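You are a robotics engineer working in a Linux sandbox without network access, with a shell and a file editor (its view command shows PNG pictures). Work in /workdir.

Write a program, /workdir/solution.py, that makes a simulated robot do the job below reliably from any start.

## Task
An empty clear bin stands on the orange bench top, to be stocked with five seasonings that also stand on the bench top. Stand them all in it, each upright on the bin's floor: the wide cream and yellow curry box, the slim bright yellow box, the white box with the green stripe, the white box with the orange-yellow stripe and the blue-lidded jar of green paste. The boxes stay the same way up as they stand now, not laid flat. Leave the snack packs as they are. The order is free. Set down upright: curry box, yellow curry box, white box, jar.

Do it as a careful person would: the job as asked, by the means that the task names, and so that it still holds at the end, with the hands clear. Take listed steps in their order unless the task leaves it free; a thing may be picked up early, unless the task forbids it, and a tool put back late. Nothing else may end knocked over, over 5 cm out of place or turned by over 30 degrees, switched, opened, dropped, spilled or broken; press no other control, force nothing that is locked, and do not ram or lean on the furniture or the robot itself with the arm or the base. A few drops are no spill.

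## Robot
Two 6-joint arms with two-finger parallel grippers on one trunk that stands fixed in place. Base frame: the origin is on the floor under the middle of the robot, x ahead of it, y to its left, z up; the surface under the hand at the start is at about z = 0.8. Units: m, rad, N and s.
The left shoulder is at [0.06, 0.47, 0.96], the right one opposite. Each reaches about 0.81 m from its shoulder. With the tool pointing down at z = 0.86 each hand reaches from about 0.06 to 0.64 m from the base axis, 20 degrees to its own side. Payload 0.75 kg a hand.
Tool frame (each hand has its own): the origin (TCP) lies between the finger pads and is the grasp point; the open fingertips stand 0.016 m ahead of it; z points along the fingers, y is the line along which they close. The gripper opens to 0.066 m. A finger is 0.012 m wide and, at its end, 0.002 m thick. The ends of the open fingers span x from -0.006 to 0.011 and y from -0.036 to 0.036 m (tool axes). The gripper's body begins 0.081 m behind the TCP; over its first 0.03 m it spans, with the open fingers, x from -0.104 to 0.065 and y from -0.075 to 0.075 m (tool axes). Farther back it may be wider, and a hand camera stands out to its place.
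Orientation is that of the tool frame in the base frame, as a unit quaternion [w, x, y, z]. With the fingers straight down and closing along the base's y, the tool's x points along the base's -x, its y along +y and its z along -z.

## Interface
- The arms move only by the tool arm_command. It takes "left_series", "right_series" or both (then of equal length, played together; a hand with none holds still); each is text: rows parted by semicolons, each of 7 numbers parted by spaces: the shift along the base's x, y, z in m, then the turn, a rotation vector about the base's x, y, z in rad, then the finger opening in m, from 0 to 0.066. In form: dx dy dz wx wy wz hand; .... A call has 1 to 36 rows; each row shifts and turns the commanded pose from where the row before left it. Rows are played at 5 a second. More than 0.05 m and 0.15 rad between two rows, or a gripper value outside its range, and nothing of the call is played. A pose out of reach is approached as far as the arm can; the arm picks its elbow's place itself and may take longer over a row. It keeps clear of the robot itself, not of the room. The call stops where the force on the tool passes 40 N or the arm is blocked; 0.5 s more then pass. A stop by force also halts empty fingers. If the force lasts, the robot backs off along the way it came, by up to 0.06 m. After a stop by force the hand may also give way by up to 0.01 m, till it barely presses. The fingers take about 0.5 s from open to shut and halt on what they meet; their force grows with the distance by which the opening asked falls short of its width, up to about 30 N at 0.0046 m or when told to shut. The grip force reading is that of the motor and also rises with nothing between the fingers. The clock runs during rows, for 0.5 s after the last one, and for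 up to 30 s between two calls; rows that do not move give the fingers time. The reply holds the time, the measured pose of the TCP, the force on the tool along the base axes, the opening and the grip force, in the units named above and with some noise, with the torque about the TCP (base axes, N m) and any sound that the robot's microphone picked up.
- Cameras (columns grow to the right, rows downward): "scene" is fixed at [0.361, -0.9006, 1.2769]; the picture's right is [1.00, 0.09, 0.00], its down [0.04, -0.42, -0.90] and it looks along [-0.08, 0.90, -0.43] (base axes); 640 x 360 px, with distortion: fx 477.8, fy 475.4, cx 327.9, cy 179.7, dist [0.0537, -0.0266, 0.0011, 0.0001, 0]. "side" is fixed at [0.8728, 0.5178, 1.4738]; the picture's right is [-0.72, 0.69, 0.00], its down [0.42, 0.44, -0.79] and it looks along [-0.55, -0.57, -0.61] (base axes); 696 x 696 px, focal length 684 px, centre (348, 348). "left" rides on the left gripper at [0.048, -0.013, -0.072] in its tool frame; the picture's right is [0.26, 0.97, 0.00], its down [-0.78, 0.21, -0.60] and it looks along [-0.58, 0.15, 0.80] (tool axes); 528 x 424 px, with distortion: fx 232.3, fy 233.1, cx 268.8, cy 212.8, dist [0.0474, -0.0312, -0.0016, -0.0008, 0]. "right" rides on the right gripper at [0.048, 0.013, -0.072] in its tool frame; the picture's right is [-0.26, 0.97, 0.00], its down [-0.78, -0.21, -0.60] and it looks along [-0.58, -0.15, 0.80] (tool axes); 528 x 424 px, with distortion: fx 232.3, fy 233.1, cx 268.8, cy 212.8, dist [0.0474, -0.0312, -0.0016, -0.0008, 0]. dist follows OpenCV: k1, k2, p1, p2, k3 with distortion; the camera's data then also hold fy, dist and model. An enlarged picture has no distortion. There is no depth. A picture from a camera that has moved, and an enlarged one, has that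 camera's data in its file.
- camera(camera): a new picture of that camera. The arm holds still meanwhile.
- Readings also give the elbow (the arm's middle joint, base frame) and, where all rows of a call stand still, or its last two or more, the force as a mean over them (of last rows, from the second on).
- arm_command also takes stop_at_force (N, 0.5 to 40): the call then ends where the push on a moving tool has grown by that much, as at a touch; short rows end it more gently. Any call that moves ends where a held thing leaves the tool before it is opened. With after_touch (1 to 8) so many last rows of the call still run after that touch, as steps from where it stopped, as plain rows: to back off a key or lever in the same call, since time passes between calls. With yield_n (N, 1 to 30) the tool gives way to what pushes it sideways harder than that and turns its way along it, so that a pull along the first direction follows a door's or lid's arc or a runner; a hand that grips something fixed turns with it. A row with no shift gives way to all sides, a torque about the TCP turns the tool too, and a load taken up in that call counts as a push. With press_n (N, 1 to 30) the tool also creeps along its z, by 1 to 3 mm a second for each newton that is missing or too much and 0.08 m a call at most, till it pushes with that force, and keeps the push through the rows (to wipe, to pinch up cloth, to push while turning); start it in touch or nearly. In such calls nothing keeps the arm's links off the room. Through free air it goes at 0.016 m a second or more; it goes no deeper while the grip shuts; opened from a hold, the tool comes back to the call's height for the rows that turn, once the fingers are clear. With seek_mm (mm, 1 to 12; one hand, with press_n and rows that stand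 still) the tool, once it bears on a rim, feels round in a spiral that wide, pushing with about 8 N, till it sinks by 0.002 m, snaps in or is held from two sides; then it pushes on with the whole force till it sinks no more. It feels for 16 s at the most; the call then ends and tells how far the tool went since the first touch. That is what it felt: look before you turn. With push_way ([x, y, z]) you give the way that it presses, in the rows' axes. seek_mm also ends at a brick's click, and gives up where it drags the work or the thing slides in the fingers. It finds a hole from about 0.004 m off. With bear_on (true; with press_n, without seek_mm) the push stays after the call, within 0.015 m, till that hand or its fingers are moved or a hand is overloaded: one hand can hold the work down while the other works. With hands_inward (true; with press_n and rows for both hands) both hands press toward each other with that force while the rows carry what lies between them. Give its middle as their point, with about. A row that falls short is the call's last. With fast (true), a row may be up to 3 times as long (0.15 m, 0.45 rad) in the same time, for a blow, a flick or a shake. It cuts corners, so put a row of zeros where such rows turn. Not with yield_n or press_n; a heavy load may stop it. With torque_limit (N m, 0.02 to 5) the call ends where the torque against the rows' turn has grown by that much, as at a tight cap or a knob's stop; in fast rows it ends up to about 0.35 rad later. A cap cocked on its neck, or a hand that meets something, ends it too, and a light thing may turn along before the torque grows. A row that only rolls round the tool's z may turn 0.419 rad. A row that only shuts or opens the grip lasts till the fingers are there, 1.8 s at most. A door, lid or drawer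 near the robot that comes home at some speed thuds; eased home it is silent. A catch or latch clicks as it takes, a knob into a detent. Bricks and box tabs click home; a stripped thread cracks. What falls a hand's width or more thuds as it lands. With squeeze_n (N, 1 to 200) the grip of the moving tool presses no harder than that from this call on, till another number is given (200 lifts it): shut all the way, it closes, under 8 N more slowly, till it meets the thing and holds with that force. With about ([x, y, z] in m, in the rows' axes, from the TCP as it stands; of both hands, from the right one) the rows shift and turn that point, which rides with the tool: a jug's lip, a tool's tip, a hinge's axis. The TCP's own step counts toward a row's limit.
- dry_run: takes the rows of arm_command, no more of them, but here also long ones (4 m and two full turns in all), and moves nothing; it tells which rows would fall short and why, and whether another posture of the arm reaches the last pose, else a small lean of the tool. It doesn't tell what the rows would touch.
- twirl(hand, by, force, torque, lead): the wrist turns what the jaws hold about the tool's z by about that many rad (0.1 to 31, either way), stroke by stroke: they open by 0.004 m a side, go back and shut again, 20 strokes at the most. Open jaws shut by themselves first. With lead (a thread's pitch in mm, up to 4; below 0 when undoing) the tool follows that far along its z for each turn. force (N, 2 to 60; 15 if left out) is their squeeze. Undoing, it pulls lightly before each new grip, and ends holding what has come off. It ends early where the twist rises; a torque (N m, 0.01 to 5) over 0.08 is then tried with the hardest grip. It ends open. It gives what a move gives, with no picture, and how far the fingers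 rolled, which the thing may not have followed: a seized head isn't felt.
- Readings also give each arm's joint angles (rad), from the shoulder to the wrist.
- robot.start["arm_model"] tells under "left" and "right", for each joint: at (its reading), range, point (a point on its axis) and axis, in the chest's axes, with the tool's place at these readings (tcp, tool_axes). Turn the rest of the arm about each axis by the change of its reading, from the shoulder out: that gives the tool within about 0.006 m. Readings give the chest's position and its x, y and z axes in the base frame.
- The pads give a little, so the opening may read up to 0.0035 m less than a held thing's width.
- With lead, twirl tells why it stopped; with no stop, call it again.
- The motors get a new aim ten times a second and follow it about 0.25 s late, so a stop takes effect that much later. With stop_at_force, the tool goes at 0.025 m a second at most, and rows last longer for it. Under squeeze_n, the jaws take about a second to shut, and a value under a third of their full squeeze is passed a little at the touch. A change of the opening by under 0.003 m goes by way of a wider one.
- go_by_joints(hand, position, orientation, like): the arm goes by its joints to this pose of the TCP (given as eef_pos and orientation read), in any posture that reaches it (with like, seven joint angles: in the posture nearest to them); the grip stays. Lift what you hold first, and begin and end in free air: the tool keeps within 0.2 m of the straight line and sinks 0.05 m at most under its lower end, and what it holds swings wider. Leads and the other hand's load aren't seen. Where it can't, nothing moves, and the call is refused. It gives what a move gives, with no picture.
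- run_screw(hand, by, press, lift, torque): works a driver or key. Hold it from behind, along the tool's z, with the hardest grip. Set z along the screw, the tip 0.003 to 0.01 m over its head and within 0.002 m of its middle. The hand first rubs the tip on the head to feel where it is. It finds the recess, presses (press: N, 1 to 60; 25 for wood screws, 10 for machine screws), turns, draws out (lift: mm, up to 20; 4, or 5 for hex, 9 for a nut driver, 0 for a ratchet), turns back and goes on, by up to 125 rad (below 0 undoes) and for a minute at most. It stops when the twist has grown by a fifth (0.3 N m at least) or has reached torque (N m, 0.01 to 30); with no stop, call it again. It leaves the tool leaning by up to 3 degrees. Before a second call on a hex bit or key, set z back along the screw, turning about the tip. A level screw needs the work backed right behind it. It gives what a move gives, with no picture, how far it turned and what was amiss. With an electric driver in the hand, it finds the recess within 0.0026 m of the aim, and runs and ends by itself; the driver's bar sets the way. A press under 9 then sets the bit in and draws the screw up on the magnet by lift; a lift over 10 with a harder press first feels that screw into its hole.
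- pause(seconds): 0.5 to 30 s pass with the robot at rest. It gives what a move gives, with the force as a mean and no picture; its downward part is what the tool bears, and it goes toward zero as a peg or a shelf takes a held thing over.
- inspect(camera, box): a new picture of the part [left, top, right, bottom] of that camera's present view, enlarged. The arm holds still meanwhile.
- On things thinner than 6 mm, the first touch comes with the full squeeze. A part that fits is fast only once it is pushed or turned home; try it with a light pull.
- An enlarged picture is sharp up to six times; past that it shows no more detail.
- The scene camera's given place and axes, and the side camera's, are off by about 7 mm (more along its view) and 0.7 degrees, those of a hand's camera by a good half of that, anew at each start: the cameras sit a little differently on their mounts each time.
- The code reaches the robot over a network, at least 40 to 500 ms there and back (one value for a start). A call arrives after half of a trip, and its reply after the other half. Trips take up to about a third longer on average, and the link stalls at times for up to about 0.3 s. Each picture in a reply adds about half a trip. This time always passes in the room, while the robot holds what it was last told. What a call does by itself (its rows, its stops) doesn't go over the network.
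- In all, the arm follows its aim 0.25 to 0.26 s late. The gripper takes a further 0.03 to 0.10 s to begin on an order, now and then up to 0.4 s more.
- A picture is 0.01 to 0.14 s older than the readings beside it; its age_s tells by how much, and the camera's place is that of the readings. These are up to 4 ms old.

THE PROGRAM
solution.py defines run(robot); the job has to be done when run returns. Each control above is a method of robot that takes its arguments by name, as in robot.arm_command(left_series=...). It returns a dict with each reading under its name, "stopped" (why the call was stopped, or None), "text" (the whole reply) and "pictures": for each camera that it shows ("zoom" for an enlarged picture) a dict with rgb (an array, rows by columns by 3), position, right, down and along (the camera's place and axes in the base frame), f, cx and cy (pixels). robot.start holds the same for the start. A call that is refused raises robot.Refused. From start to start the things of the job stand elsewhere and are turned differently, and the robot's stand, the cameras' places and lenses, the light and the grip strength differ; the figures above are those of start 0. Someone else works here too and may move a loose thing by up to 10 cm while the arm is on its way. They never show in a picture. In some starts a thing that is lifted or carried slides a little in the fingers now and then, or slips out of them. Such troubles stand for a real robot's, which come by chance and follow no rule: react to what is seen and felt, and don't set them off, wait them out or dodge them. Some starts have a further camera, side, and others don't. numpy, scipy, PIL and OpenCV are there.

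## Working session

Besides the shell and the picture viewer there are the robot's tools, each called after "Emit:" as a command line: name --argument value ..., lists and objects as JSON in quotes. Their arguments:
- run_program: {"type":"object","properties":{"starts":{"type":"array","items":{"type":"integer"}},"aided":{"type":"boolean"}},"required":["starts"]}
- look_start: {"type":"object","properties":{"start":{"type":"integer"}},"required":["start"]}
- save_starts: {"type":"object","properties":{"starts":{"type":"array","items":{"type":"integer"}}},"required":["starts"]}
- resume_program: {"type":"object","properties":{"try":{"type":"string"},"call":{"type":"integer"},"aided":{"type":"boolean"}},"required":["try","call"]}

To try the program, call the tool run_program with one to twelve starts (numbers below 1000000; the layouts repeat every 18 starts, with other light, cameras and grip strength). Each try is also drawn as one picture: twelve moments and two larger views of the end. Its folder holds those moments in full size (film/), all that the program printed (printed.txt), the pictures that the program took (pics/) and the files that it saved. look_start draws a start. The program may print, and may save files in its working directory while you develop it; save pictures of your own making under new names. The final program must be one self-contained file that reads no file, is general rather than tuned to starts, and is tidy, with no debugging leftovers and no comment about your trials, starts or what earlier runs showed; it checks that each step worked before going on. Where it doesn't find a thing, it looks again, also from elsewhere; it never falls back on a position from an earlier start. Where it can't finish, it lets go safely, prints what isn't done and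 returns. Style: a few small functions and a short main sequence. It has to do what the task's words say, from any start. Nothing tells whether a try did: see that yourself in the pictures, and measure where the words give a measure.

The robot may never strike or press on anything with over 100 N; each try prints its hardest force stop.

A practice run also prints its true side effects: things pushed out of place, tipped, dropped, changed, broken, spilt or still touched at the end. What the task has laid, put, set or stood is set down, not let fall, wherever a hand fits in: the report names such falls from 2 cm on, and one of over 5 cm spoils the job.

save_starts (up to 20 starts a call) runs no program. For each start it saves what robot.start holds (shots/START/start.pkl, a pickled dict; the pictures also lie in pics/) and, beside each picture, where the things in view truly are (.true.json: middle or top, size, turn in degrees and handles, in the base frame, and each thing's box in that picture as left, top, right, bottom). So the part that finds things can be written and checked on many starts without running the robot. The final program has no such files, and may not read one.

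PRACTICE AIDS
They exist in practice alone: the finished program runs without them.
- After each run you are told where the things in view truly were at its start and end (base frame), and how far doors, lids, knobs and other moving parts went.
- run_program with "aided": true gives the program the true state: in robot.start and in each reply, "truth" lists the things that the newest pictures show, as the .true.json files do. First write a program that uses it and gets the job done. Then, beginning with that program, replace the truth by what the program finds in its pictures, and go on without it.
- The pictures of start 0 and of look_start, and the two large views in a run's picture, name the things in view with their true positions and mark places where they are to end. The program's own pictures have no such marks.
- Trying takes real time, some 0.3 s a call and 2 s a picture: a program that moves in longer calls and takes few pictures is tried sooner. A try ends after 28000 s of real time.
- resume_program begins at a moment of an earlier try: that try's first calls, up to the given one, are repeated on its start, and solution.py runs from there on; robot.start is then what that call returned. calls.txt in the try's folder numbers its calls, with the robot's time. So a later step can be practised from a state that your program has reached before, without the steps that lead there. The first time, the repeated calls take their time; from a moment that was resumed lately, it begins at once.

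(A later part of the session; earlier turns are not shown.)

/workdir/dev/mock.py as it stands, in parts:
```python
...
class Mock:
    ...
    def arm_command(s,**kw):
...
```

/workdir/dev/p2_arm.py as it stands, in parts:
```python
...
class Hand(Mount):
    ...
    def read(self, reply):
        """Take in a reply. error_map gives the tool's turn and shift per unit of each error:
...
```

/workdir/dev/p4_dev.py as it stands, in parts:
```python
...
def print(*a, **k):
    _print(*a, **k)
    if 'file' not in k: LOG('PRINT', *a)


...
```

View /workdir/dev/m.png

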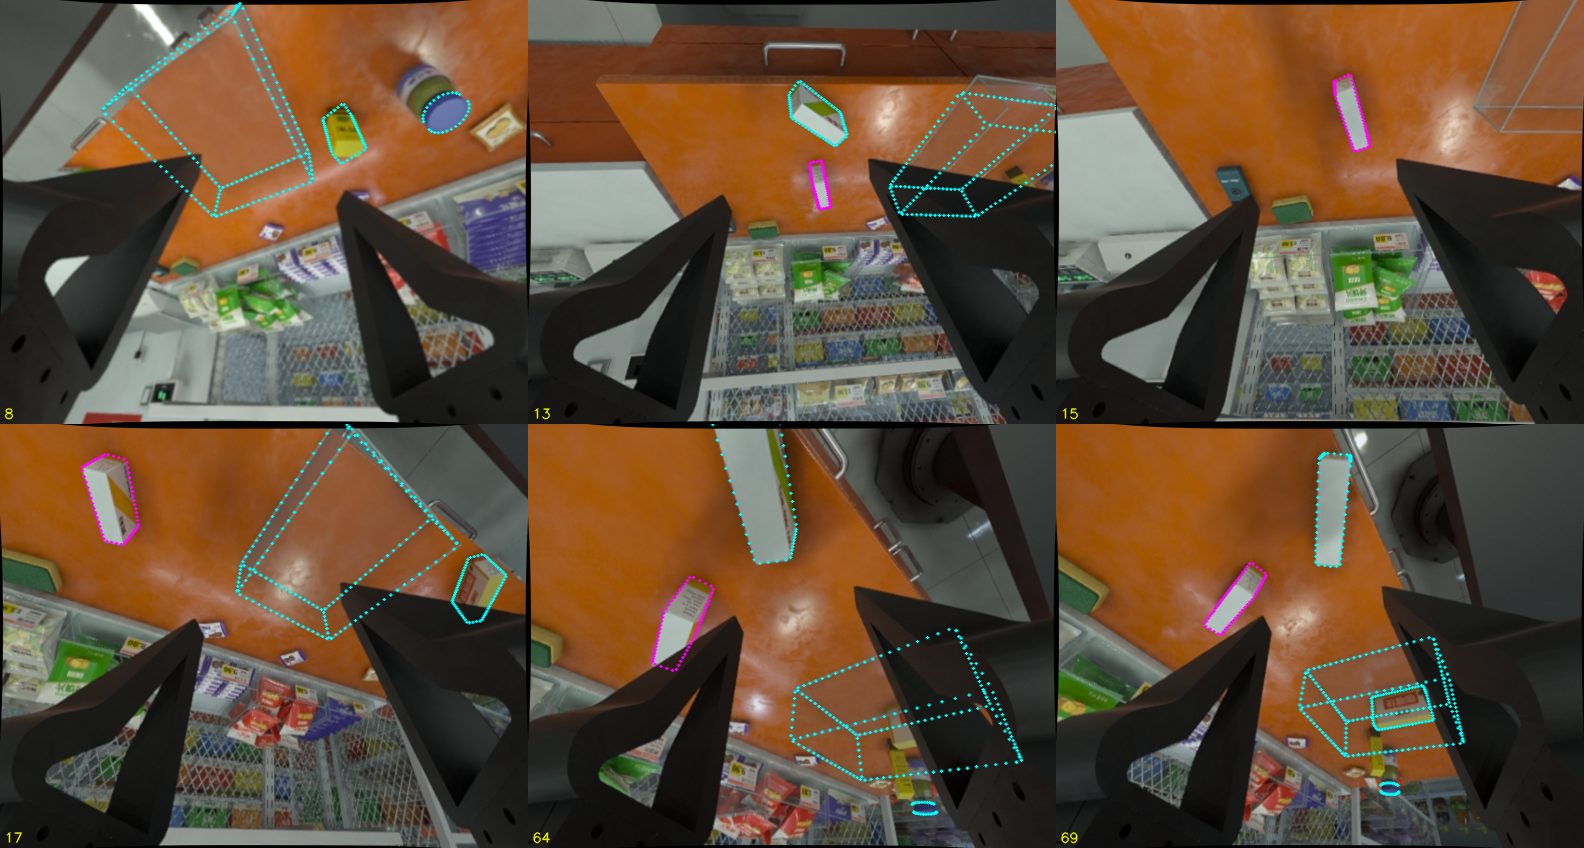

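```bash
cd /workdir; f(){ grep -v 'move res\|in hand\|^  #\|    ev\|^plan' runs/008_start$1/log.txt | cut -c1-150; }; f 14 | sed -n '1,12p;28,52p'; echo ---11; f 11 | tail -32 | head -16; echo ---15; f 15 | tail -38 | head -20; echo ---16; f 16 | tail -32 | head -14
```

```text
shift [ 0.1 -5.5 -4.4]
see #6 l: cu(13,-14,0,2) ja(0,-2,0)
see #8 l: ja(-1,-4,0) sl(9,-13,0,1)
see #10 l: cu(4,-1,0,1) sl(6,0,0,1) fi(7,0,0,0) bi(2,1,0,1)
shift [ 4.5  0.6 -3.4]
see #15 r: fi(7,0,0,0) se(4,-2,0,2)
see #17 r: fi(3,4,1,0) se(2,4,0,1) bi(0,3,0,1)
see #19 r: cu(1,1,0,0) fi(3,2,0,0) se(3,2,0,0) sl(3,1,0,0) bi(0,0,0,0)
see #20 s: bi(0,0,0,0)
== take
see #28 l: cu(2,0,0,0) sl(3,-1,0,0) bi(1,-1,0,0)
see #31 l: cu(2,-1,1,1)
see #125 s: bi(2,0,-1,0)
== let_go se(1,-2,-1,-1) res [ 1.3 -0.6 -0.6]
see #139 r: se(3,-1,0,-1)
== take
see #148 l: se(2,-2,0,-1) bi(2,0,-1,1)
== confirm
see #152 l: fi(1,0,1,0) sl(3,-1,1,0) bi(1,0,-1,0)
PRINT Step given up: the slim yellow box is not where it was
== take
see #158 l: fi(1,0,1,0) se(1,-2,0,-1) bi(2,0,-1,0)
== confirm
see #162 l: fi(1,0,1,0) sl(3,-1,1,0) bi(1,0,-1,0)
PRINT Step given up: the slim yellow box is not where it was
== take
see #168 l: fi(1,0,1,0) se(1,-3,0,-1) bi(2,0,-1,0)
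== confirm
see #172 l: fi(1,0,1,0) sl(3,-1,1,0) bi(2,0,-1,0)
PRINT Step given up: the slim yellow box is not where it was
== take
see #178 l: fi(1,0,1,0) se(1,-3,0,-1) bi(2,0,-1,0)
== confirm
see #182 l: fi(2,0,1,0) sl(3,-1,1,0) bi(2,0,-1,0)
PRINT Step given up: the slim yellow box is not where it was
== take
see #188 l: fi(1,0,1,0) se(1,-3,0,-1) bi(2,0,-1,0)
---11
see #166 l: cu(5,0,0,0) se(5,2,0,1) ja(3,3,-1) bi(4,3,-1,1)
see #169 l: cu(5,0,0,1) fi(5,1,0,1) sl(4,1,0,1) bi(4,2,-1,0)
== take
see #174 l: ja(3,2,-1) bi(4,2,-1,1)
see #177 l: ja(2,2,-1)
== set_down
see #187 s: bi(4,2,-1,0)
== let_go ja(4,0,-1) res [ 0.5 -0.7  0.1]
see #202 l: fi(5,1,0,0) se(5,1,0,1) ja(4,1,0) bi(4,2,-1,1)
== confirm
see #209 r: fi(5,2,1,0) se(5,2,0,1) sl(4,2,0,0) ja(4,2,0) bi(4,2,-1,0)
see #213 r: se(4,2,0,0) sl(4,2,0,1) bi(3,2,-1,0)
see #218 r: fi(5,2,1,0) ja(4,1,0) bi(4,2,-1,0)
see #224 l: 
see #226 l: 
see #228 l: fi(4,1,1,1) ja(4,2,0) bi(4,1,-1,0)
---15
see #169 l: ja(4,2,0)
see #172 l: 
== confirm
see #176 l: 
see #178 l: ja(3,2,0)
PRINT Step given up: the jar is not where it was
== take
see #185 l: sl(5,1,0,2) ja(3,1,-1) bi(3,1,-1,0)
see #188 l: ja(3,1,-1) bi(3,1,-1,0)
== set_down
see #201 s: bi(3,1,-1,0)
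== let_go ja(2,-2,-1) res [ 1.4 -0.8 -0.1]
see #215 l: fi(4,-1,0,1) sl(4,1,0,0) ja(3,0,0) bi(2,1,-1,0)
== confirm
see #219 l: fi(4,-1,0,1) sl(4,1,0,0) ja(3,0,0) bi(2,1,-1,0)
see #222 l: sl(4,0,0,-1) ja(3,0,-1) bi(2,1,-1,0)
see #225 l: fi(4,-1,0,0) sl(3,0,1,-1) ja(2,0,0) bi(3,1,-1,0)
== confirm
see #231 r: fi(3,0,0,0) se(3,0,0,0) sl(3,0,1,0) bi(2,1,-1,0)
see #235 l: 
---16
== take
see #168 l: ja(3,1,-1)
see #171 l: ja(2,1,-1)
== set_down
see #184 s: bi(0,0,0,0)
== let_go ja(1,0,1) res [-0.4  0.1  1.4]
see #201 l: cu(1,-1,0,0) se(1,0,1,0) ja(1,-1,0) bi(0,1,0,0)
== confirm
see #207 r: fi(2,0,0,0) ja(1,1,0) bi(0,0,0,0)
== confirm
see #209 r: ja(0,1,0) bi(0,0,0,0)
see #211 r: cu(1,2,0,0) ja(0,0,0) bi(-1,0,0,0)
see #215 r: cu(1,1,0,0) ja(0,0,0) bi(0,0,0,0)
see #219 l: bi(0,0,0,0)
```

```bash
cd /workdir; python3 dev/replay.py 008_start14 148 152 | grep -v 'track\|\[ *[-0-9]' ; cp dev/m.png /tmp/m1.png; python3 dev/replay.py 008_start11 202 209 213 | grep -v 'track\| \[ *[-0-9]'; cp dev/m.png /tmp/m2.png;  python3 dev/replay.py 008_start16 201 209 211 | grep -v 'track\| \[ *[-0-9]'; cp dev/m.png /tmp/m3.png; python3 dev/replay.py 008_start15 219 222 225 | grep -v 'track\| \[ *[-0-9]'; cp dev/m.png /tmp/m4.png; python3 -c "
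import cv2,numpy as np
cv2.imwrite('dev/m.png',np.vstack([cv2.imread(f'/tmp/m{i}.png')[:300] for i in (1,2,3,4)]))"
```

```text
148 l se(2,-2,0,-1) bi(2,0,-1,1)
152 l fi(1,0,1,0) sl(3,-1,1,0) bi(2,0,-1,0)
  ev cu[0. 0. 0.] fi[0.31 1.   1.  ] se[0.76 0.89 1.  ] sl[0. 0. 0.] ja[0.79 0.86 1.  ] bi[0.32 0.68 1.  ]
202 l fi(5,1,0,0) se(5,1,0,1) ja(4,1,0) bi(4,2,-1,1)
  ev cu[0.52 0.48 1.  ] fi[0.64 0.84 1.  ] se[0.74 0.95 1.  ] sl[0.4  0.81 1.  ] ja[0.68 1.   1.  ] bi[0.53 0.73 1.  ]
209 r fi(5,2,1,0) se(5,2,0,1) sl(4,2,0,0) ja(4,2,0) bi(4,2,-1,0)
  ev cu[0.61 0.54 0.96] fi[0.36 0.52 1.  ] se[0.45 1.   1.  ] sl[0.6  0.68 1.  ] ja[0. 0. 0.] bi[0.37 0.69 1.  ]
213 r se(4,2,0,0) sl(3,2,0,1) bi(3,2,-1,0)
  ev cu[0.39 1.   1.  ] fi[0.17 0.   1.  ] se[0.38 0.86 1.  ] sl[0. 0. 0.] ja[0.75 0.95 1.  ] bi[0.44 0.83 1.  ]
201 l cu(1,-1,0,0) se(1,0,1,0) ja(1,-1,0) bi(0,1,0,0)
  ev cu[0.25 0.5  0.96] fi[0.28 0.94 1.  ] se[0.26 0.73 0.87] sl[0. 0. 0.] ja[0.75 1.   1.  ] bi[0.51 0.63 1.  ]
209 r ja(0,1,0) bi(0,0,0,0)
  ev cu[0.38 0.83 1.  ] fi[0.29 0.59 1.  ] se[0.41 0.5  1.  ] sl[0.17 1.   1.  ] ja[1. 1. 1.] bi[0.4  0.92 1.  ]
211 r cu(1,2,0,0) ja(0,0,0) bi(-1,0,0,0)
  ev cu[0.75 0.4  1.  ] fi[0.76 0.73 1.  ] se[0. 0. 0.] sl[0.5  0.65 1.  ] ja[0.71 1.   1.  ] bi[0.58 0.81 1.  ]
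219 l fi(4,-1,0,1) sl(4,1,0,0) ja(3,0,0) bi(2,1,-1,0)
  ev cu[0.61 0.51 1.  ] fi[0.36 0.52 1.  ] se[0.16 0.67 1.  ] sl[0.48 0.56 0.85] ja[0.54 1.   1.  ] bi[0.77 0.8  1.  ]
222 l sl(4,0,0,-1) ja(3,0,-1) bi(2,1,-1,0)
  ev cu[0.72 0.39 1.  ] fi[0.9  0.85 1.  ] se[0.22 0.54 1.  ] sl[0.87 0.62 1.  ] ja[0.64 1.   1.  ] bi[0.59 0.79 1.  ]
225 l fi(4,-1,0,0) sl(3,0,1,-1) ja(3,0,0) bi(3,1,-1,0)
```

View /workdir/dev/m.png

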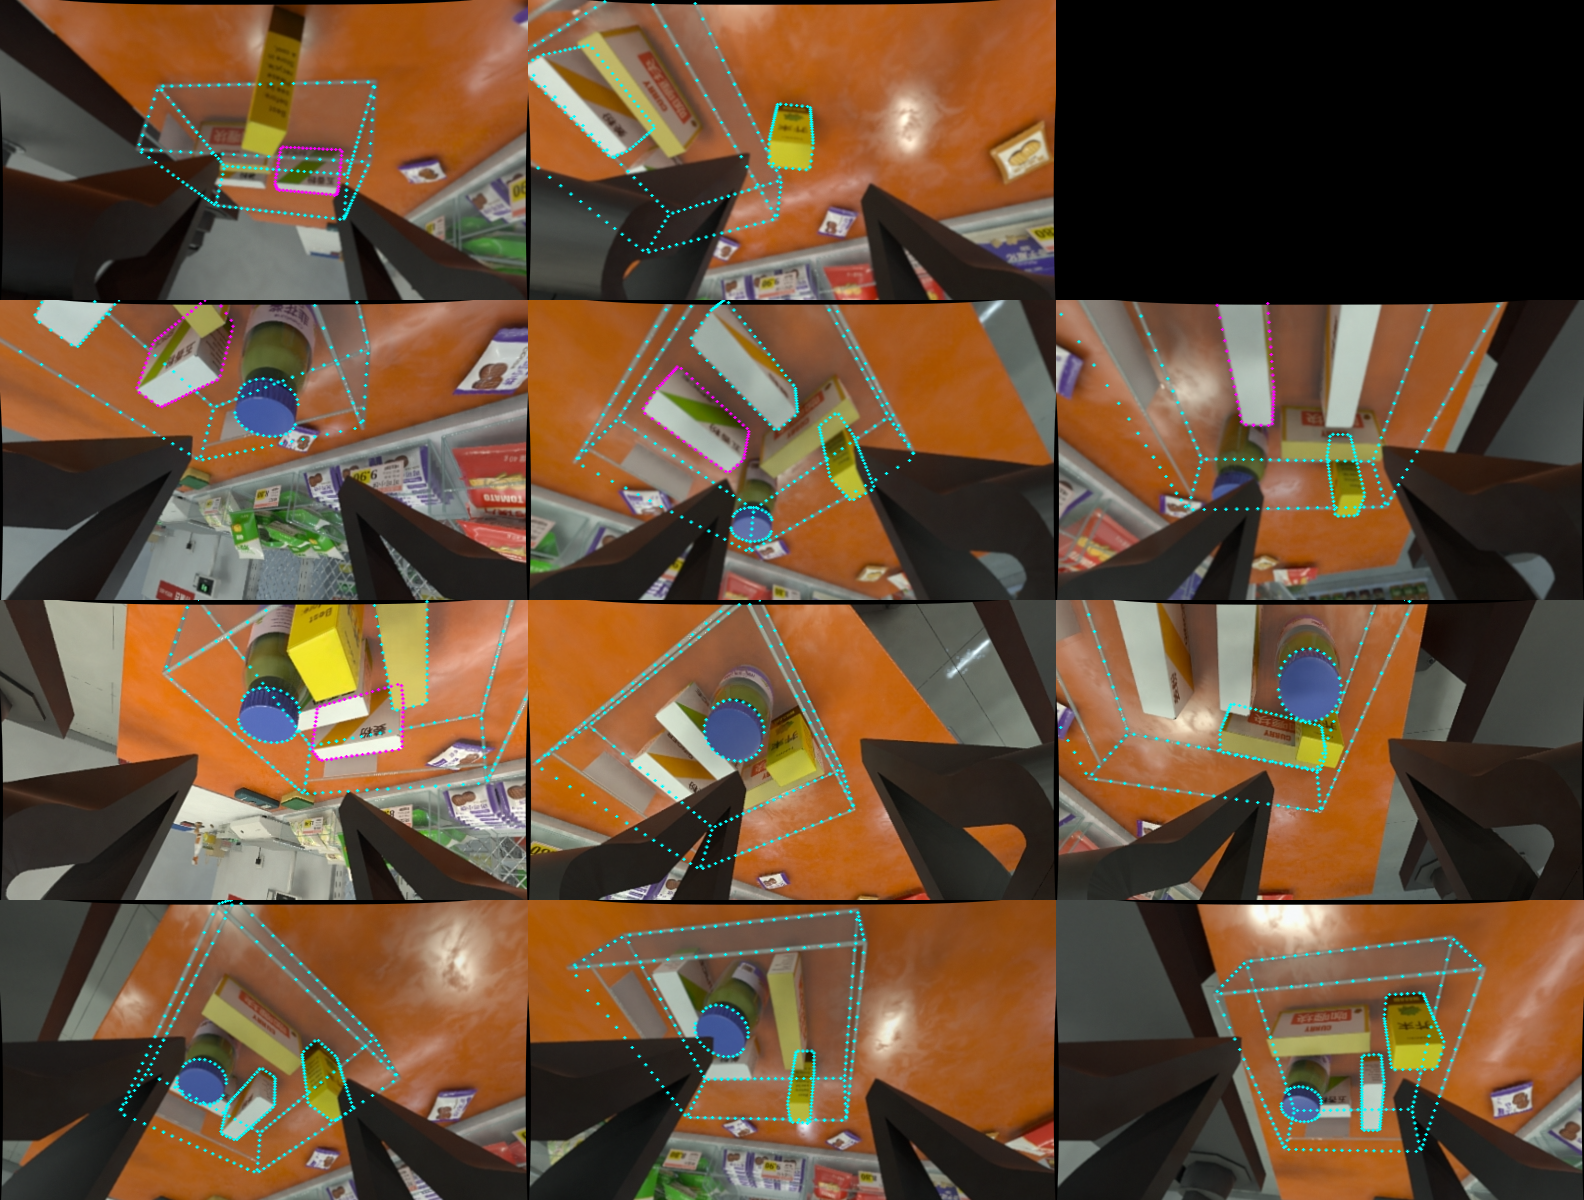

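```bash
cd /workdir; python3 - <<'E'
import re
def show(f,key,a,b):
    L=open(f).read().split('\n');i=[k for k,l in enumerate(L) if key in l][0]
    out=[]
    for l in L[i-a:i+b]:
        if 'in hand' in l: out.append('   {'+l.split('hand')[1].strip()+'}')
        else: out.append('\n'+l[:130])
    print(''.join(out))
show('runs/008_start12/log.txt','did not get down',44,42)
show('runs/008_start23/log.txt','slipped out',28,16)
E
```

```text
  #192 t293.8 l n2 d[10, -17, -31] -> [342.0, 434.4, 994.3] gap66.0 F[1, 2, 7]  
  #193 t295.1 l n2 d[6, -17, -38] -> [347.2, 417.0, 956.1] gap66.0 F[1, 2, 7]  
  move res [-0.8 -1.3  0.6] 0.4
see #194 l: ja(-4,4,0)
  #195 t297.4 l n2 d[6, -9, -19] -> [353.2, 408.7, 936.4] gap66.0 F[1, 2, 8]  
  #196 t298.7 l n2 d[6, -8, -18] -> [360.8, 399.3, 917.0] gap66.0 F[1, 2, 6]  
  #197 t299.8 l n1 d[-2, 2, 1] -> [358.6, 399.8, 914.2] gap66.0 F[8, -1, 3]  
  #198 t300.9 l n1 d[0, 1, 3] -> [357.8, 401.2, 914.1] gap66.0 F[10, -2, -4]  
  #199 t302.1 l n1 d[1, 0, 4] -> [358.1, 401.5, 916.9] gap66.0 F[6, 0, -6]  
  move res [-0.8  0.5 -0.8] 0.4
  #200 t303.8 l n3 d[0, 0, 0] -> [357.7, 401.7, 917.0] gap48.7 F[3, 0, -2]     {ja(-6,4,0)}
plan ja l l30 d7 b0 t0 c0.01 @492,50 h316
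== set_down
  #201 t305.1 l n2 d[0, 0, 40] -> [354.7, 401.1, 949.3] gap48.7 F[1, -1, -15]     {ja(-5,3,0)}
  #202 t306.4 l n2 d[3, -1, 48] -> [357.5, 400.1, 997.2] gap48.7 F[1, -2, -15]     {ja(-5,4,0)}
  #203 t307.7 l n2 d[-1, -2, 40] -> [359.7, 400.0, 1036.9] gap48.7 F[1, 0, -15]     {ja(-5,4,-1)}
  #204 t309.0 l n2 d[-4, -3, 41] -> [358.8, 396.4, 1077.8] gap48.7 F[1, 0, -14]     {ja(-5,4,0)}
  move res [ 3.8  0.7 -0.5] 0.5
  #205 t310.9 l n5 d[47, -117, 0] -> [403.2, 282.4, 1083.9] gap48.7 F[-12, 5, -11]     {ja(-2,4,-1 T3)}
  #206 t312.8 l n5 d[46, -121, -6] -> [447.9, 159.7, 1074.4] gap47.9 F[-13, 11, -13]     {ja(-2,4,0 T3)}
  #207 t314.7 l n5 d[45, -116, 3] -> [495.4, 43.5, 1075.1] gap47.9 F[-19, 20, -16]     {ja(0,5,0 T3)}
  move res [ 4.8  0.7 -2.4] 2.1
    ev bin track scene 1 0.89 0.8 1.0
see #208 s: bi(0,5,-1,1)
  #209 t317.0 l n3 d[-5, -1, -40] -> [492.0, 40.1, 1028.1] gap47.9 F[13, -13, 3]     {ja(0,5,0)}
  #210 t318.5 l n3 d[-1, 3, -40] -> [490.1, 42.3, 971.7] gap47.9 F[21, -21, -2]     {ja(0,5,0)}
  #211 t319.8 l n2 d[2, 1, -22] -> [491.2, 45.1, 949.7] gap47.9 F[20, -20, -4]     {ja(0,6,0 T2)}
  #212 t320.9 l n1 d[2, -1, -12] -> [493.0, 43.9, 946.5] gap47.8 F[15, -15, -1]     {ja(-1,5,0 T3)}
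  #213 t322.0 l n1 d[0, 0, -11] -> [493.5, 45.9, 945.0] gap47.8 F[-5, 4, -6]     {ja(0,5,0 T3)}
  #214 t323.1 l n1 d[0, 0, 18] -> [492.2, 46.7, 951.4] gap47.8 F[-10, 9, -11]     {ja(-1,5,0 T2)}
PRINT Step given up: the jar did not get down to the floor
held #215 ja(-1,5,-1 T2) [29.7  7.5  0. ]
plan ja l l30 d7 b0 t0 c0.01 @492,50 h316
== set_down
  #218 t326.6 l n2 d[0, 0, 42] -> [492.6, 46.2, 979.5] gap47.8 F[1, 0, -13]     {ja(-1,5,0)}
  #219 t327.9 l n2 d[-1, 0, 56] -> [495.8, 42.4, 1039.6] gap47.8 F[-3, 3, -14]     {ja(0,5,0 T2)}
  #220 t329.2 l n2 d[-5, 3, 38] -> [490.7, 43.9, 1087.7] gap47.8 F[-9, 8, -15]     {ja(1,6,0 T3)}
  move res [ 1.  -1.6 10. ] 1.4
  #221 t330.3 l n1 d[0, -1, -10] -> [492.8, 43.2, 1079.9] gap47.8 F[19, -18, 6]     {ja(0,5,0 T3)}
  move res [2.3 0.4 2.2] 1.3
    ev bin track scene 1 0.89 0.81 1.0
see #222 s: bi(0,5,-1,1)
  #223 t332.5 l n3 d[-2, 0, -40] -> [490.1, 44.1, 1030.6] gap47.8 F[23, -22, 4]     {ja(-1,5,0 T2)}
  #224 t334.1 l n3 d[1, -1, -40] -> [487.5, 45.6, 991.1] gap47.8 F[22, -20, -1]     {ja(-1,5,0 T2)}
  #225 t335.3 l n2 d[5, -2, -31] -> [491.2, 43.7, 980.9] gap47.8 F[8, -8, 2]     {ja(0,5,0 T4)}
  #226 t336.7 l n2 d[1, 0, -26] -> [490.9, 44.9, 962.0] gap47.8 F[2, -4, 4]     {ja(0,5,0 T3)}
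  #227 t337.7 l n1 d[2, -1, -18] -> [491.6, 45.4, 936.8] gap47.8 F[-17, 16, -6]     {ja(0,5,0)}
  #228 t338.9 l n1 d[2, -1, -6] -> [495.4, 42.5, 937.7] gap47.8 F[3, -4, 3]     {ja(-1,5,0 T3)}
  #229 t340.1 l n1 d[0, 0, 7] -> [494.1, 44.3, 935.5] gap47.8 F[-8, 8, -6]     {ja(0,5,-1 T2)}
== let_go ja(0,5,-1 T2) res [ 0.8  0.1 13. ]
  #230 t341.8 l n3 d[0, 0, 0] -> [495.0, 44.4, 936.0] gap65.5 F[0, -2, -1]  
  #231 t343.1 l n2 d[-8, 8, 20] -> [489.9, 49.4, 949.6] gap65.5 F[17, -16, 0]  
  #232 t344.3 l n2 d[-11, 10, 25] -> [480.2, 57.6, 977.2] gap65.5 F[16, -16, 0]  
  move res [ 2.2 -1.8  2.3] 0.5
  #233 t345.8 l n3 d[-33, 31, 72] -> [448.1, 87.0, 1053.4] gap65.5 F[14, -15, 4]  
  move res [ 2.  -0.7  4.9] 0.6
see #234 l: fi(1,4,0,1) ja(1,4,-1) bi(1,6,-1,1)
== confirm
  #235 t348.3 l n4 d[-74, -11, 10] -> [370.4, 79.9, 1076.9] gap65.5 F[-14, 18, -11]  
  #236 t349.6 l n1 d[1, -6, -16] -> [371.7, 74.6, 1065.1] gap65.5 F[-1, 2, 3]  
  move res [0.3 0.8 3.9] 0.4

  #30 t55.5 l n2 d[5, -5, -20] -> [262.0, 153.3, 861.8] gap51.2 F[0, 0, 6]  
  move res [-0.6 -0.1 -0.1] 0.3
  #31 t57.0 l n3 d[0, 0, 0] -> [261.8, 153.5, 860.8] gap25.8 F[-4, 7, 3]     {cu(2,4,-1,0)}
plan cu l l20 d12 b0 t0 c0.22 @381,-30 h265|fi r l10 d24 b0 t0 c0.09 @488,-111 h355|se r l30 d12 b0 t0 c0.36 @482,-26 h85|sl l l20
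== set_down
  #32 t61.0 l n2 d[0, 0, 42] -> [260.1, 156.8, 885.4] gap25.8 F[1, -1, -12]     {cu(1,5,-1,-1 T2)}
  #33 t62.1 l n2 d[1, -4, 59] -> [261.9, 151.5, 943.9] gap27.2 F[0, -2, -10]     {cu(2,5,3,0)}
  #34 t63.2 l n2 d[-1, 1, 42] -> [263.0, 150.8, 985.3] gap25.6 F[1, -3, -10]     {cu(2,5,28,1)}
  #35 t64.4 l n2 d[-2, 1, 42] -> [260.6, 149.9, 1028.8] gap25.6 F[2, -1, -10]     {cu(2,6,28,1)}
  move res [-0.1 -0.9  0.9] 0.4
  #36 t66.0 l n4 d[59, -94, 0] -> [316.6, 59.0, 1039.9] gap25.6 F[-9, 14, -7]     {cu(4,7,28,0 T2)}
  #37 t67.5 l n4 d[62, -97, -12] -> [380.4, -40.5, 1026.0] gap25.6 F[-17, 20, -9]     {cu(2,10,29,1 T6)}
  move res [ 2.  -2.6 -1.5] 7.0
    ev bin track scene 1 0.94 0.73 1.0
see #38 s: bi(6,2,0,-1)
  #39 t69.2 l n3 d[-2, 3, -40] -> [380.2, -37.9, 990.6] gap25.6 F[3, -2, 5]     {cu(4,8,29,1 T3)}
  #40 t70.5 l n3 d[-2, 0, -40] -> [378.1, -38.2, 949.0] gap25.6 F[-5, 8, 0]     {cu(5,5,29,1)}
  #41 t72.1 l n2 d[0, 1, -38] -> [377.4, -38.1, 913.0] gap0.2 F[6, -7, 2] stopped in row 2 (left hand): the held thing left the to   {cu(2,3,48,1)}
PRINT Step given up: the curry box slipped out
  #45 t74.8 l n3 d[0, 0, 0] -> [377.3, -38.1, 912.8] gap65.6 F[4, -7, 2]  
  #46 t75.9 l n2 d[1, 8, 21] -> [376.7, -30.4, 915.5] gap65.6 F[6, -9, -7]  
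  #47 t77.2 l n3 d[2, 7, 40] -> [379.5, -23.4, 954.3] gap65.6 F[3, -5, -7]  
  move res [ 0.6  0.  -1. ] 0.3
  #48 t78.5 l n3 d[2, 28, 81] -> [385.7, 1.3, 1036.5] gap65.6 F[1, -2, -7]  
  move res [ 3.7 -3.1  0.9] 1.9
  #49 t80.4 l n6 d[-54, 111, 39] -> [333.9, 109.5, 1093.0] gap65.6 F[12, -14, 5]  
  #50 t82.3 l n6 d[-56, 113, 21] -> [274.5, 221.7, 1121.3] gap65.6 F[8, -12, 6]  
  #51 t84.4 l n6 d[-51, 111, 33] -> [226.0, 333.3, 1158.6] gap65.6 F[7, -9, 9]  
  move res [0.  1.  3.6] 1.6
see #52 l: ja(9,8,-1)
  #53 t87.2 l n7 d[187, -22, -9] -> [407.5, 314.0, 1150.6] gap65.6 F[-14, 6, -12]  
  move res [-7.6  3.7  2.6] 0.6
see #54 l: sl(5,4,1,1) ja(5,6,-1)
  #55 t90.3 l n9 d[-130, -225, -16] -> [279.9, 93.7, 1133.1] gap65.6 F[-7, 15, -10]  
```

```bash
cd /workdir; cat > dev/slides.py <<'E'
"""Lists how the held thing moved in the tool's frame, and how high it was when let go."""
import sys,re,glob
for d in sys.argv[1:]:
    L=open(f'runs/{d}/log.txt').read().split('\n');out=[];last=None;n=0;g='';res=[]
    for l in L:
        if m:=re.match(r'plan (..) (.) (l\d+ d\d+ b\d+)',l): g=m[3].replace(' ','')
        if m:=re.match(r'  #(\d+) .* d\[(.*?)\] .*gap([\d.]+)',l): n,dz,gap=m[1],m[2].split(',')[2].strip(),m[3]
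        if l=='== take': last=None;k=0
        if m:=re.match(r' +in hand (..)\((-?\d+),(-?\d+),(-?\d+)',l):
            z=int(m[4]);k+=1
            if last is not None and z-last>2: out.append(f'{m[1]}#{n}/{k}:{z-last}mm({g})')
            last=z
        if m:=re.match(r'== let_go (..)\((-?\d+),(-?\d+),(-?\d+).*res \[(.*)\]',l): res.append('%s%d'%(m[1],float(m[5].split()[2])-int(m[4])))
    print(d[4:],' '.join(out),'| gap at let go',' '.join(res))
E
python3 dev/slides.py 008_start{7,8,9,11,12,13,14,15,16,17,21,23}; grep -c 'in hand' runs/007_start*/log.txt; grep -A3 'turns the tool\|press' runs/008_start7/calls.txt | head; head -c 600 runs/008_start12/calls.txt; sed -n '208,212p' runs/008_start12/calls.txt | cut -c1-150
```

```text
start7 sl#168/8:4mm(l30d26b0) sl#169/9:3mm(l30d26b0) | gap at let go cu2 fi1 se0 sl1 ja0
start8  | gap at let go cu2 fi1 se0 sl0 ja1
start9  | gap at let go cu0 se29
start11  | gap at let go cu1 fi0 se0 sl0 ja1
start12 fi#83/4:4mm(l10d24b0) | gap at let go cu1 fi0 se0 sl1 ja14
start13 fi#84/8:3mm(l0d24b0) | gap at let go cu0 fi0 se1 sl0 ja3
start14  | gap at let go cu0 fi0 se0
start15 sl#148/6:5mm(l40d26b0) sl#149/7:11mm(l40d26b0) | gap at let go cu1 fi0 se0 sl2 ja0
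start16  | gap at let go cu0 fi0 se0 sl0 ja0
start17 se#115/7:4mm(l20d24b0) | gap at let go cu0 fi0 se1 sl2 ja2
start21 sl#148/7:3mm(l40d14b0) sl#152/10:3mm(l40d14b0) | gap at let go cu1 fi1 se1 sl1 ja0
start23 cu#33/3:4mm(l20d12b0) cu#34/4:25mm(l20d12b0) cu#41/10:19mm(l20d12b0) | gap at let go fi0 se0 sl1 ja0
runs/007_start1/log.txt:0
runs/007_start2/log.txt:0
runs/007_start3/log.txt:0
runs/007_start4/log.txt:0
runs/007_start5/log.txt:0
runs/007_start6/log.txt:0
1 0.3 s camera
2 2.3 s arm_command
3 4.1 s arm_command
4 5.8 s arm_command
5 7.7 s arm_command
6 9.6 s arm_command
7 12.0 s arm_command
8 12.3 s camera
9 15.5 s arm_command
10 15.8 s camera
11 18.6 s arm_command
12 19.0 s camera
13 26.6 s camera
14 29.0 s arm_command
15 31.0 s arm_command
16 32.9 s arm_command
17 33.3 s camera
18 36.2 s arm_command
19 36.6 s camera
20 39.5 s arm_command
21 39.9 s camera
22 42.7 s camera
23 48.3 s arm_command
24 50.2 s arm_command
25 52.2 s arm_command
26 53.9 s arm_command
27 55.6 s arm_command
28 56.8 s arm_command
29 57.9 s arm_command
30 59.0 s arm_command
208 315.2 s camera
209 317.0 s arm_command
210 318.5 s arm_command
211 319.8 s arm_command
212 320.9 s arm_command
```

```bash
cd /workdir; cat > solution.py <<'E'
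import numpy as np
def run(robot):
    def show(tag,r):
        t=[t for t in r.get('truth') or [] if 'jar' in t['name']]
        extra=[l for l in r['text'].split('\n') if not l.startswith(('time','left_','right_','chest')) and 'joints allow' not in l]
        print(tag,'t%.1f'%r['time'],(np.array(r['left_eef_pos'])*1e3).round(1).tolist(),np.round(r['left_wrist_force']).tolist(),t and ((np.array(t[0]['centre'])*1e3).round().tolist(),t[0]['tilt']),r['stopped'] or '',' '.join(extra)[:200])
    def go(tag,rows,**k):
        r=robot.arm_command(left_series=';'.join(rows),**k);show(tag,r);return r
    show('start',robot.start)
    Z='0 0 0 0 0 0 0'
    go('p3 x5',[Z]*5,press_n=3,push_way=[0,0,-1])
    go('p3 x20',[Z]*20,press_n=3,push_way=[0,0,-1])
    go('p3 x5',[Z]*5,press_n=3,push_way=[0,0,-1])
    go('still',[Z]*3)
    go('up',['0 0 0.02 0 0 0 0']*2)
    go('p1.5 x25',[Z]*25,press_n=1.5,push_way=[0,0,-1])
    go('p1.5 x5',[Z]*5,press_n=1.5,push_way=[0,0,-1])
    go('up',['0 0 0.02 0 0 0 0']*2)
    go('p6 x20',[Z]*20,press_n=6,push_way=[0,0,-1])
    go('p6 x5',[Z]*5,press_n=6,push_way=[0,0,-1])
    go('open',['0 0 0 0 0 0 0.066']*3)
E
```

```text
(no output)
```

Emit:
resume_program --try "008_start12" --call 210 --aided true

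```text
start 12: the program ran to its end; ended at 341 s after 11 calls; force stops 0; side effects: none; picture: runs/009_start12/film.png
truly, at the start (base frame, m): curry box middle [0.403, 0.268, 0.836], turned 174.0 degrees; empty bin top [0.435, -0.031, 0.804], turned 1.0 degrees; wasabi box middle [0.539, 0.198, 0.857], turned 47.0 degrees; five-spice box middle [0.369, -0.357, 0.835], turned -115.0 degrees; ginger powder box middle [0.56, -0.321, 0.835], turned -100.0 degrees; chive paste jar middle [0.353, 0.396, 0.861], turned -70.0 degrees; empty bin middle [0.435, -0.031, 0.85], turned 1.0 degrees
truly, at the end (base frame, m): curry box middle [0.423, 0.021, 0.84], turned 91.0 degrees; empty bin top [0.435, -0.031, 0.804], turned 1.0 degrees; wasabi box middle [0.358, 0.015, 0.861], turned 91.0 degrees; five-spice box middle [0.472, -0.079, 0.839], turned -89.0 degrees; ginger powder box middle [0.383, -0.081, 0.839], turned -179.0 degrees; chive paste jar middle [0.49, 0.043, 0.865], turned -55.0 degrees; empty bin middle [0.435, -0.031, 0.85], turned 1.0 degrees; cocoa biscuit pack middle [0.749, -0.072, 0.81], turned 34.0 degrees; cocoa biscuit pack middle [0.754, 0.19, 0.81], turned -124.0 degrees; cocoa biscuit pack middle [0.858, 0.068, 0.85], turned -180.0 degrees; cocoa biscuit pack middle [0.858, -0.01, 0.849], turned -180.0 degrees; left bench drawer middle [0.47, 0.33, 0.645], slid to 0.0 (shut 0.0, open 0.38); cocoa biscuit pack middle [0.858, -0.088, 0.849], turned 180.0 degrees; cocoa biscuit pack middle [0.885, 0.067, 0.85], turned -180.0 degrees; cocoa biscuit pack middle [0.885, -0.01, 0.849], turned -180.0 degrees; cocoa biscuit pack middle [0.884, -0.088, 0.849], turned 180.0 degrees
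truly, parts that move: left bench drawer slides from 0 (shut) to 380 (open) mm: 0 at the start, 0 to 0 on the way, 0 at the end; right bench drawer slides from 0 (shut) to 380 (open) mm: 0 at the start, 0 to 0 on the way, 0 at the end; scan key slides from 0 (shut) to 2 (open) mm: -0 at the start, -0 to -0 on the way, -0 at the end
start t311.4 [490.2, 41.9, 971.5] [20.0, -22.0, -2.0] ([490.0, 44.0, 913.0], 0)  
p3 x5 t313.3 [489.5, 43.6, 960.0] [19.0, -19.0, -2.0] ([489.0, 45.0, 902.0], 1)  
p3 x20 t318.3 [489.1, 44.5, 924.4] [3.0, -3.0, 2.0] ([489.0, 43.0, 867.0], 3)  
p3 x5 t320.2 [489.6, 44.0, 924.1] [4.0, -6.0, 4.0] ([490.0, 43.0, 866.0], 3)  
still t321.7 [489.6, 44.0, 924.1] [4.0, -4.0, 5.0] ([490.0, 43.0, 866.0], 3)  
up t323.1 [485.6, 47.7, 932.6] [-4.0, 4.0, -12.0] ([484.0, 49.0, 875.0], 0)  
p1.5 x25 t329.0 [489.0, 45.0, 923.5] [10.0, -10.0, 3.0] ([488.0, 45.0, 866.0], 2)  
p1.5 x5 t331.0 [489.5, 44.5, 923.3] [11.0, -11.0, 6.0] ([489.0, 44.0, 865.0], 1)  
up t332.3 [486.3, 46.6, 935.9] [-6.0, 6.0, -11.0] ([485.0, 49.0, 878.0], 2)  
p6 x20 t337.2 [490.5, 43.5, 923.1] [6.0, -5.0, 7.0] ([489.0, 43.0, 865.0], 1)  
p6 x5 t339.1 [490.5, 43.4, 923.1] [5.0, -4.0, 7.0] ([489.0, 43.0, 865.0], 0)  
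open t340.9 [489.6, 44.2, 920.1] [4.0, -2.0, 5.0] ([490.0, 43.0, 865.0], 0)
```

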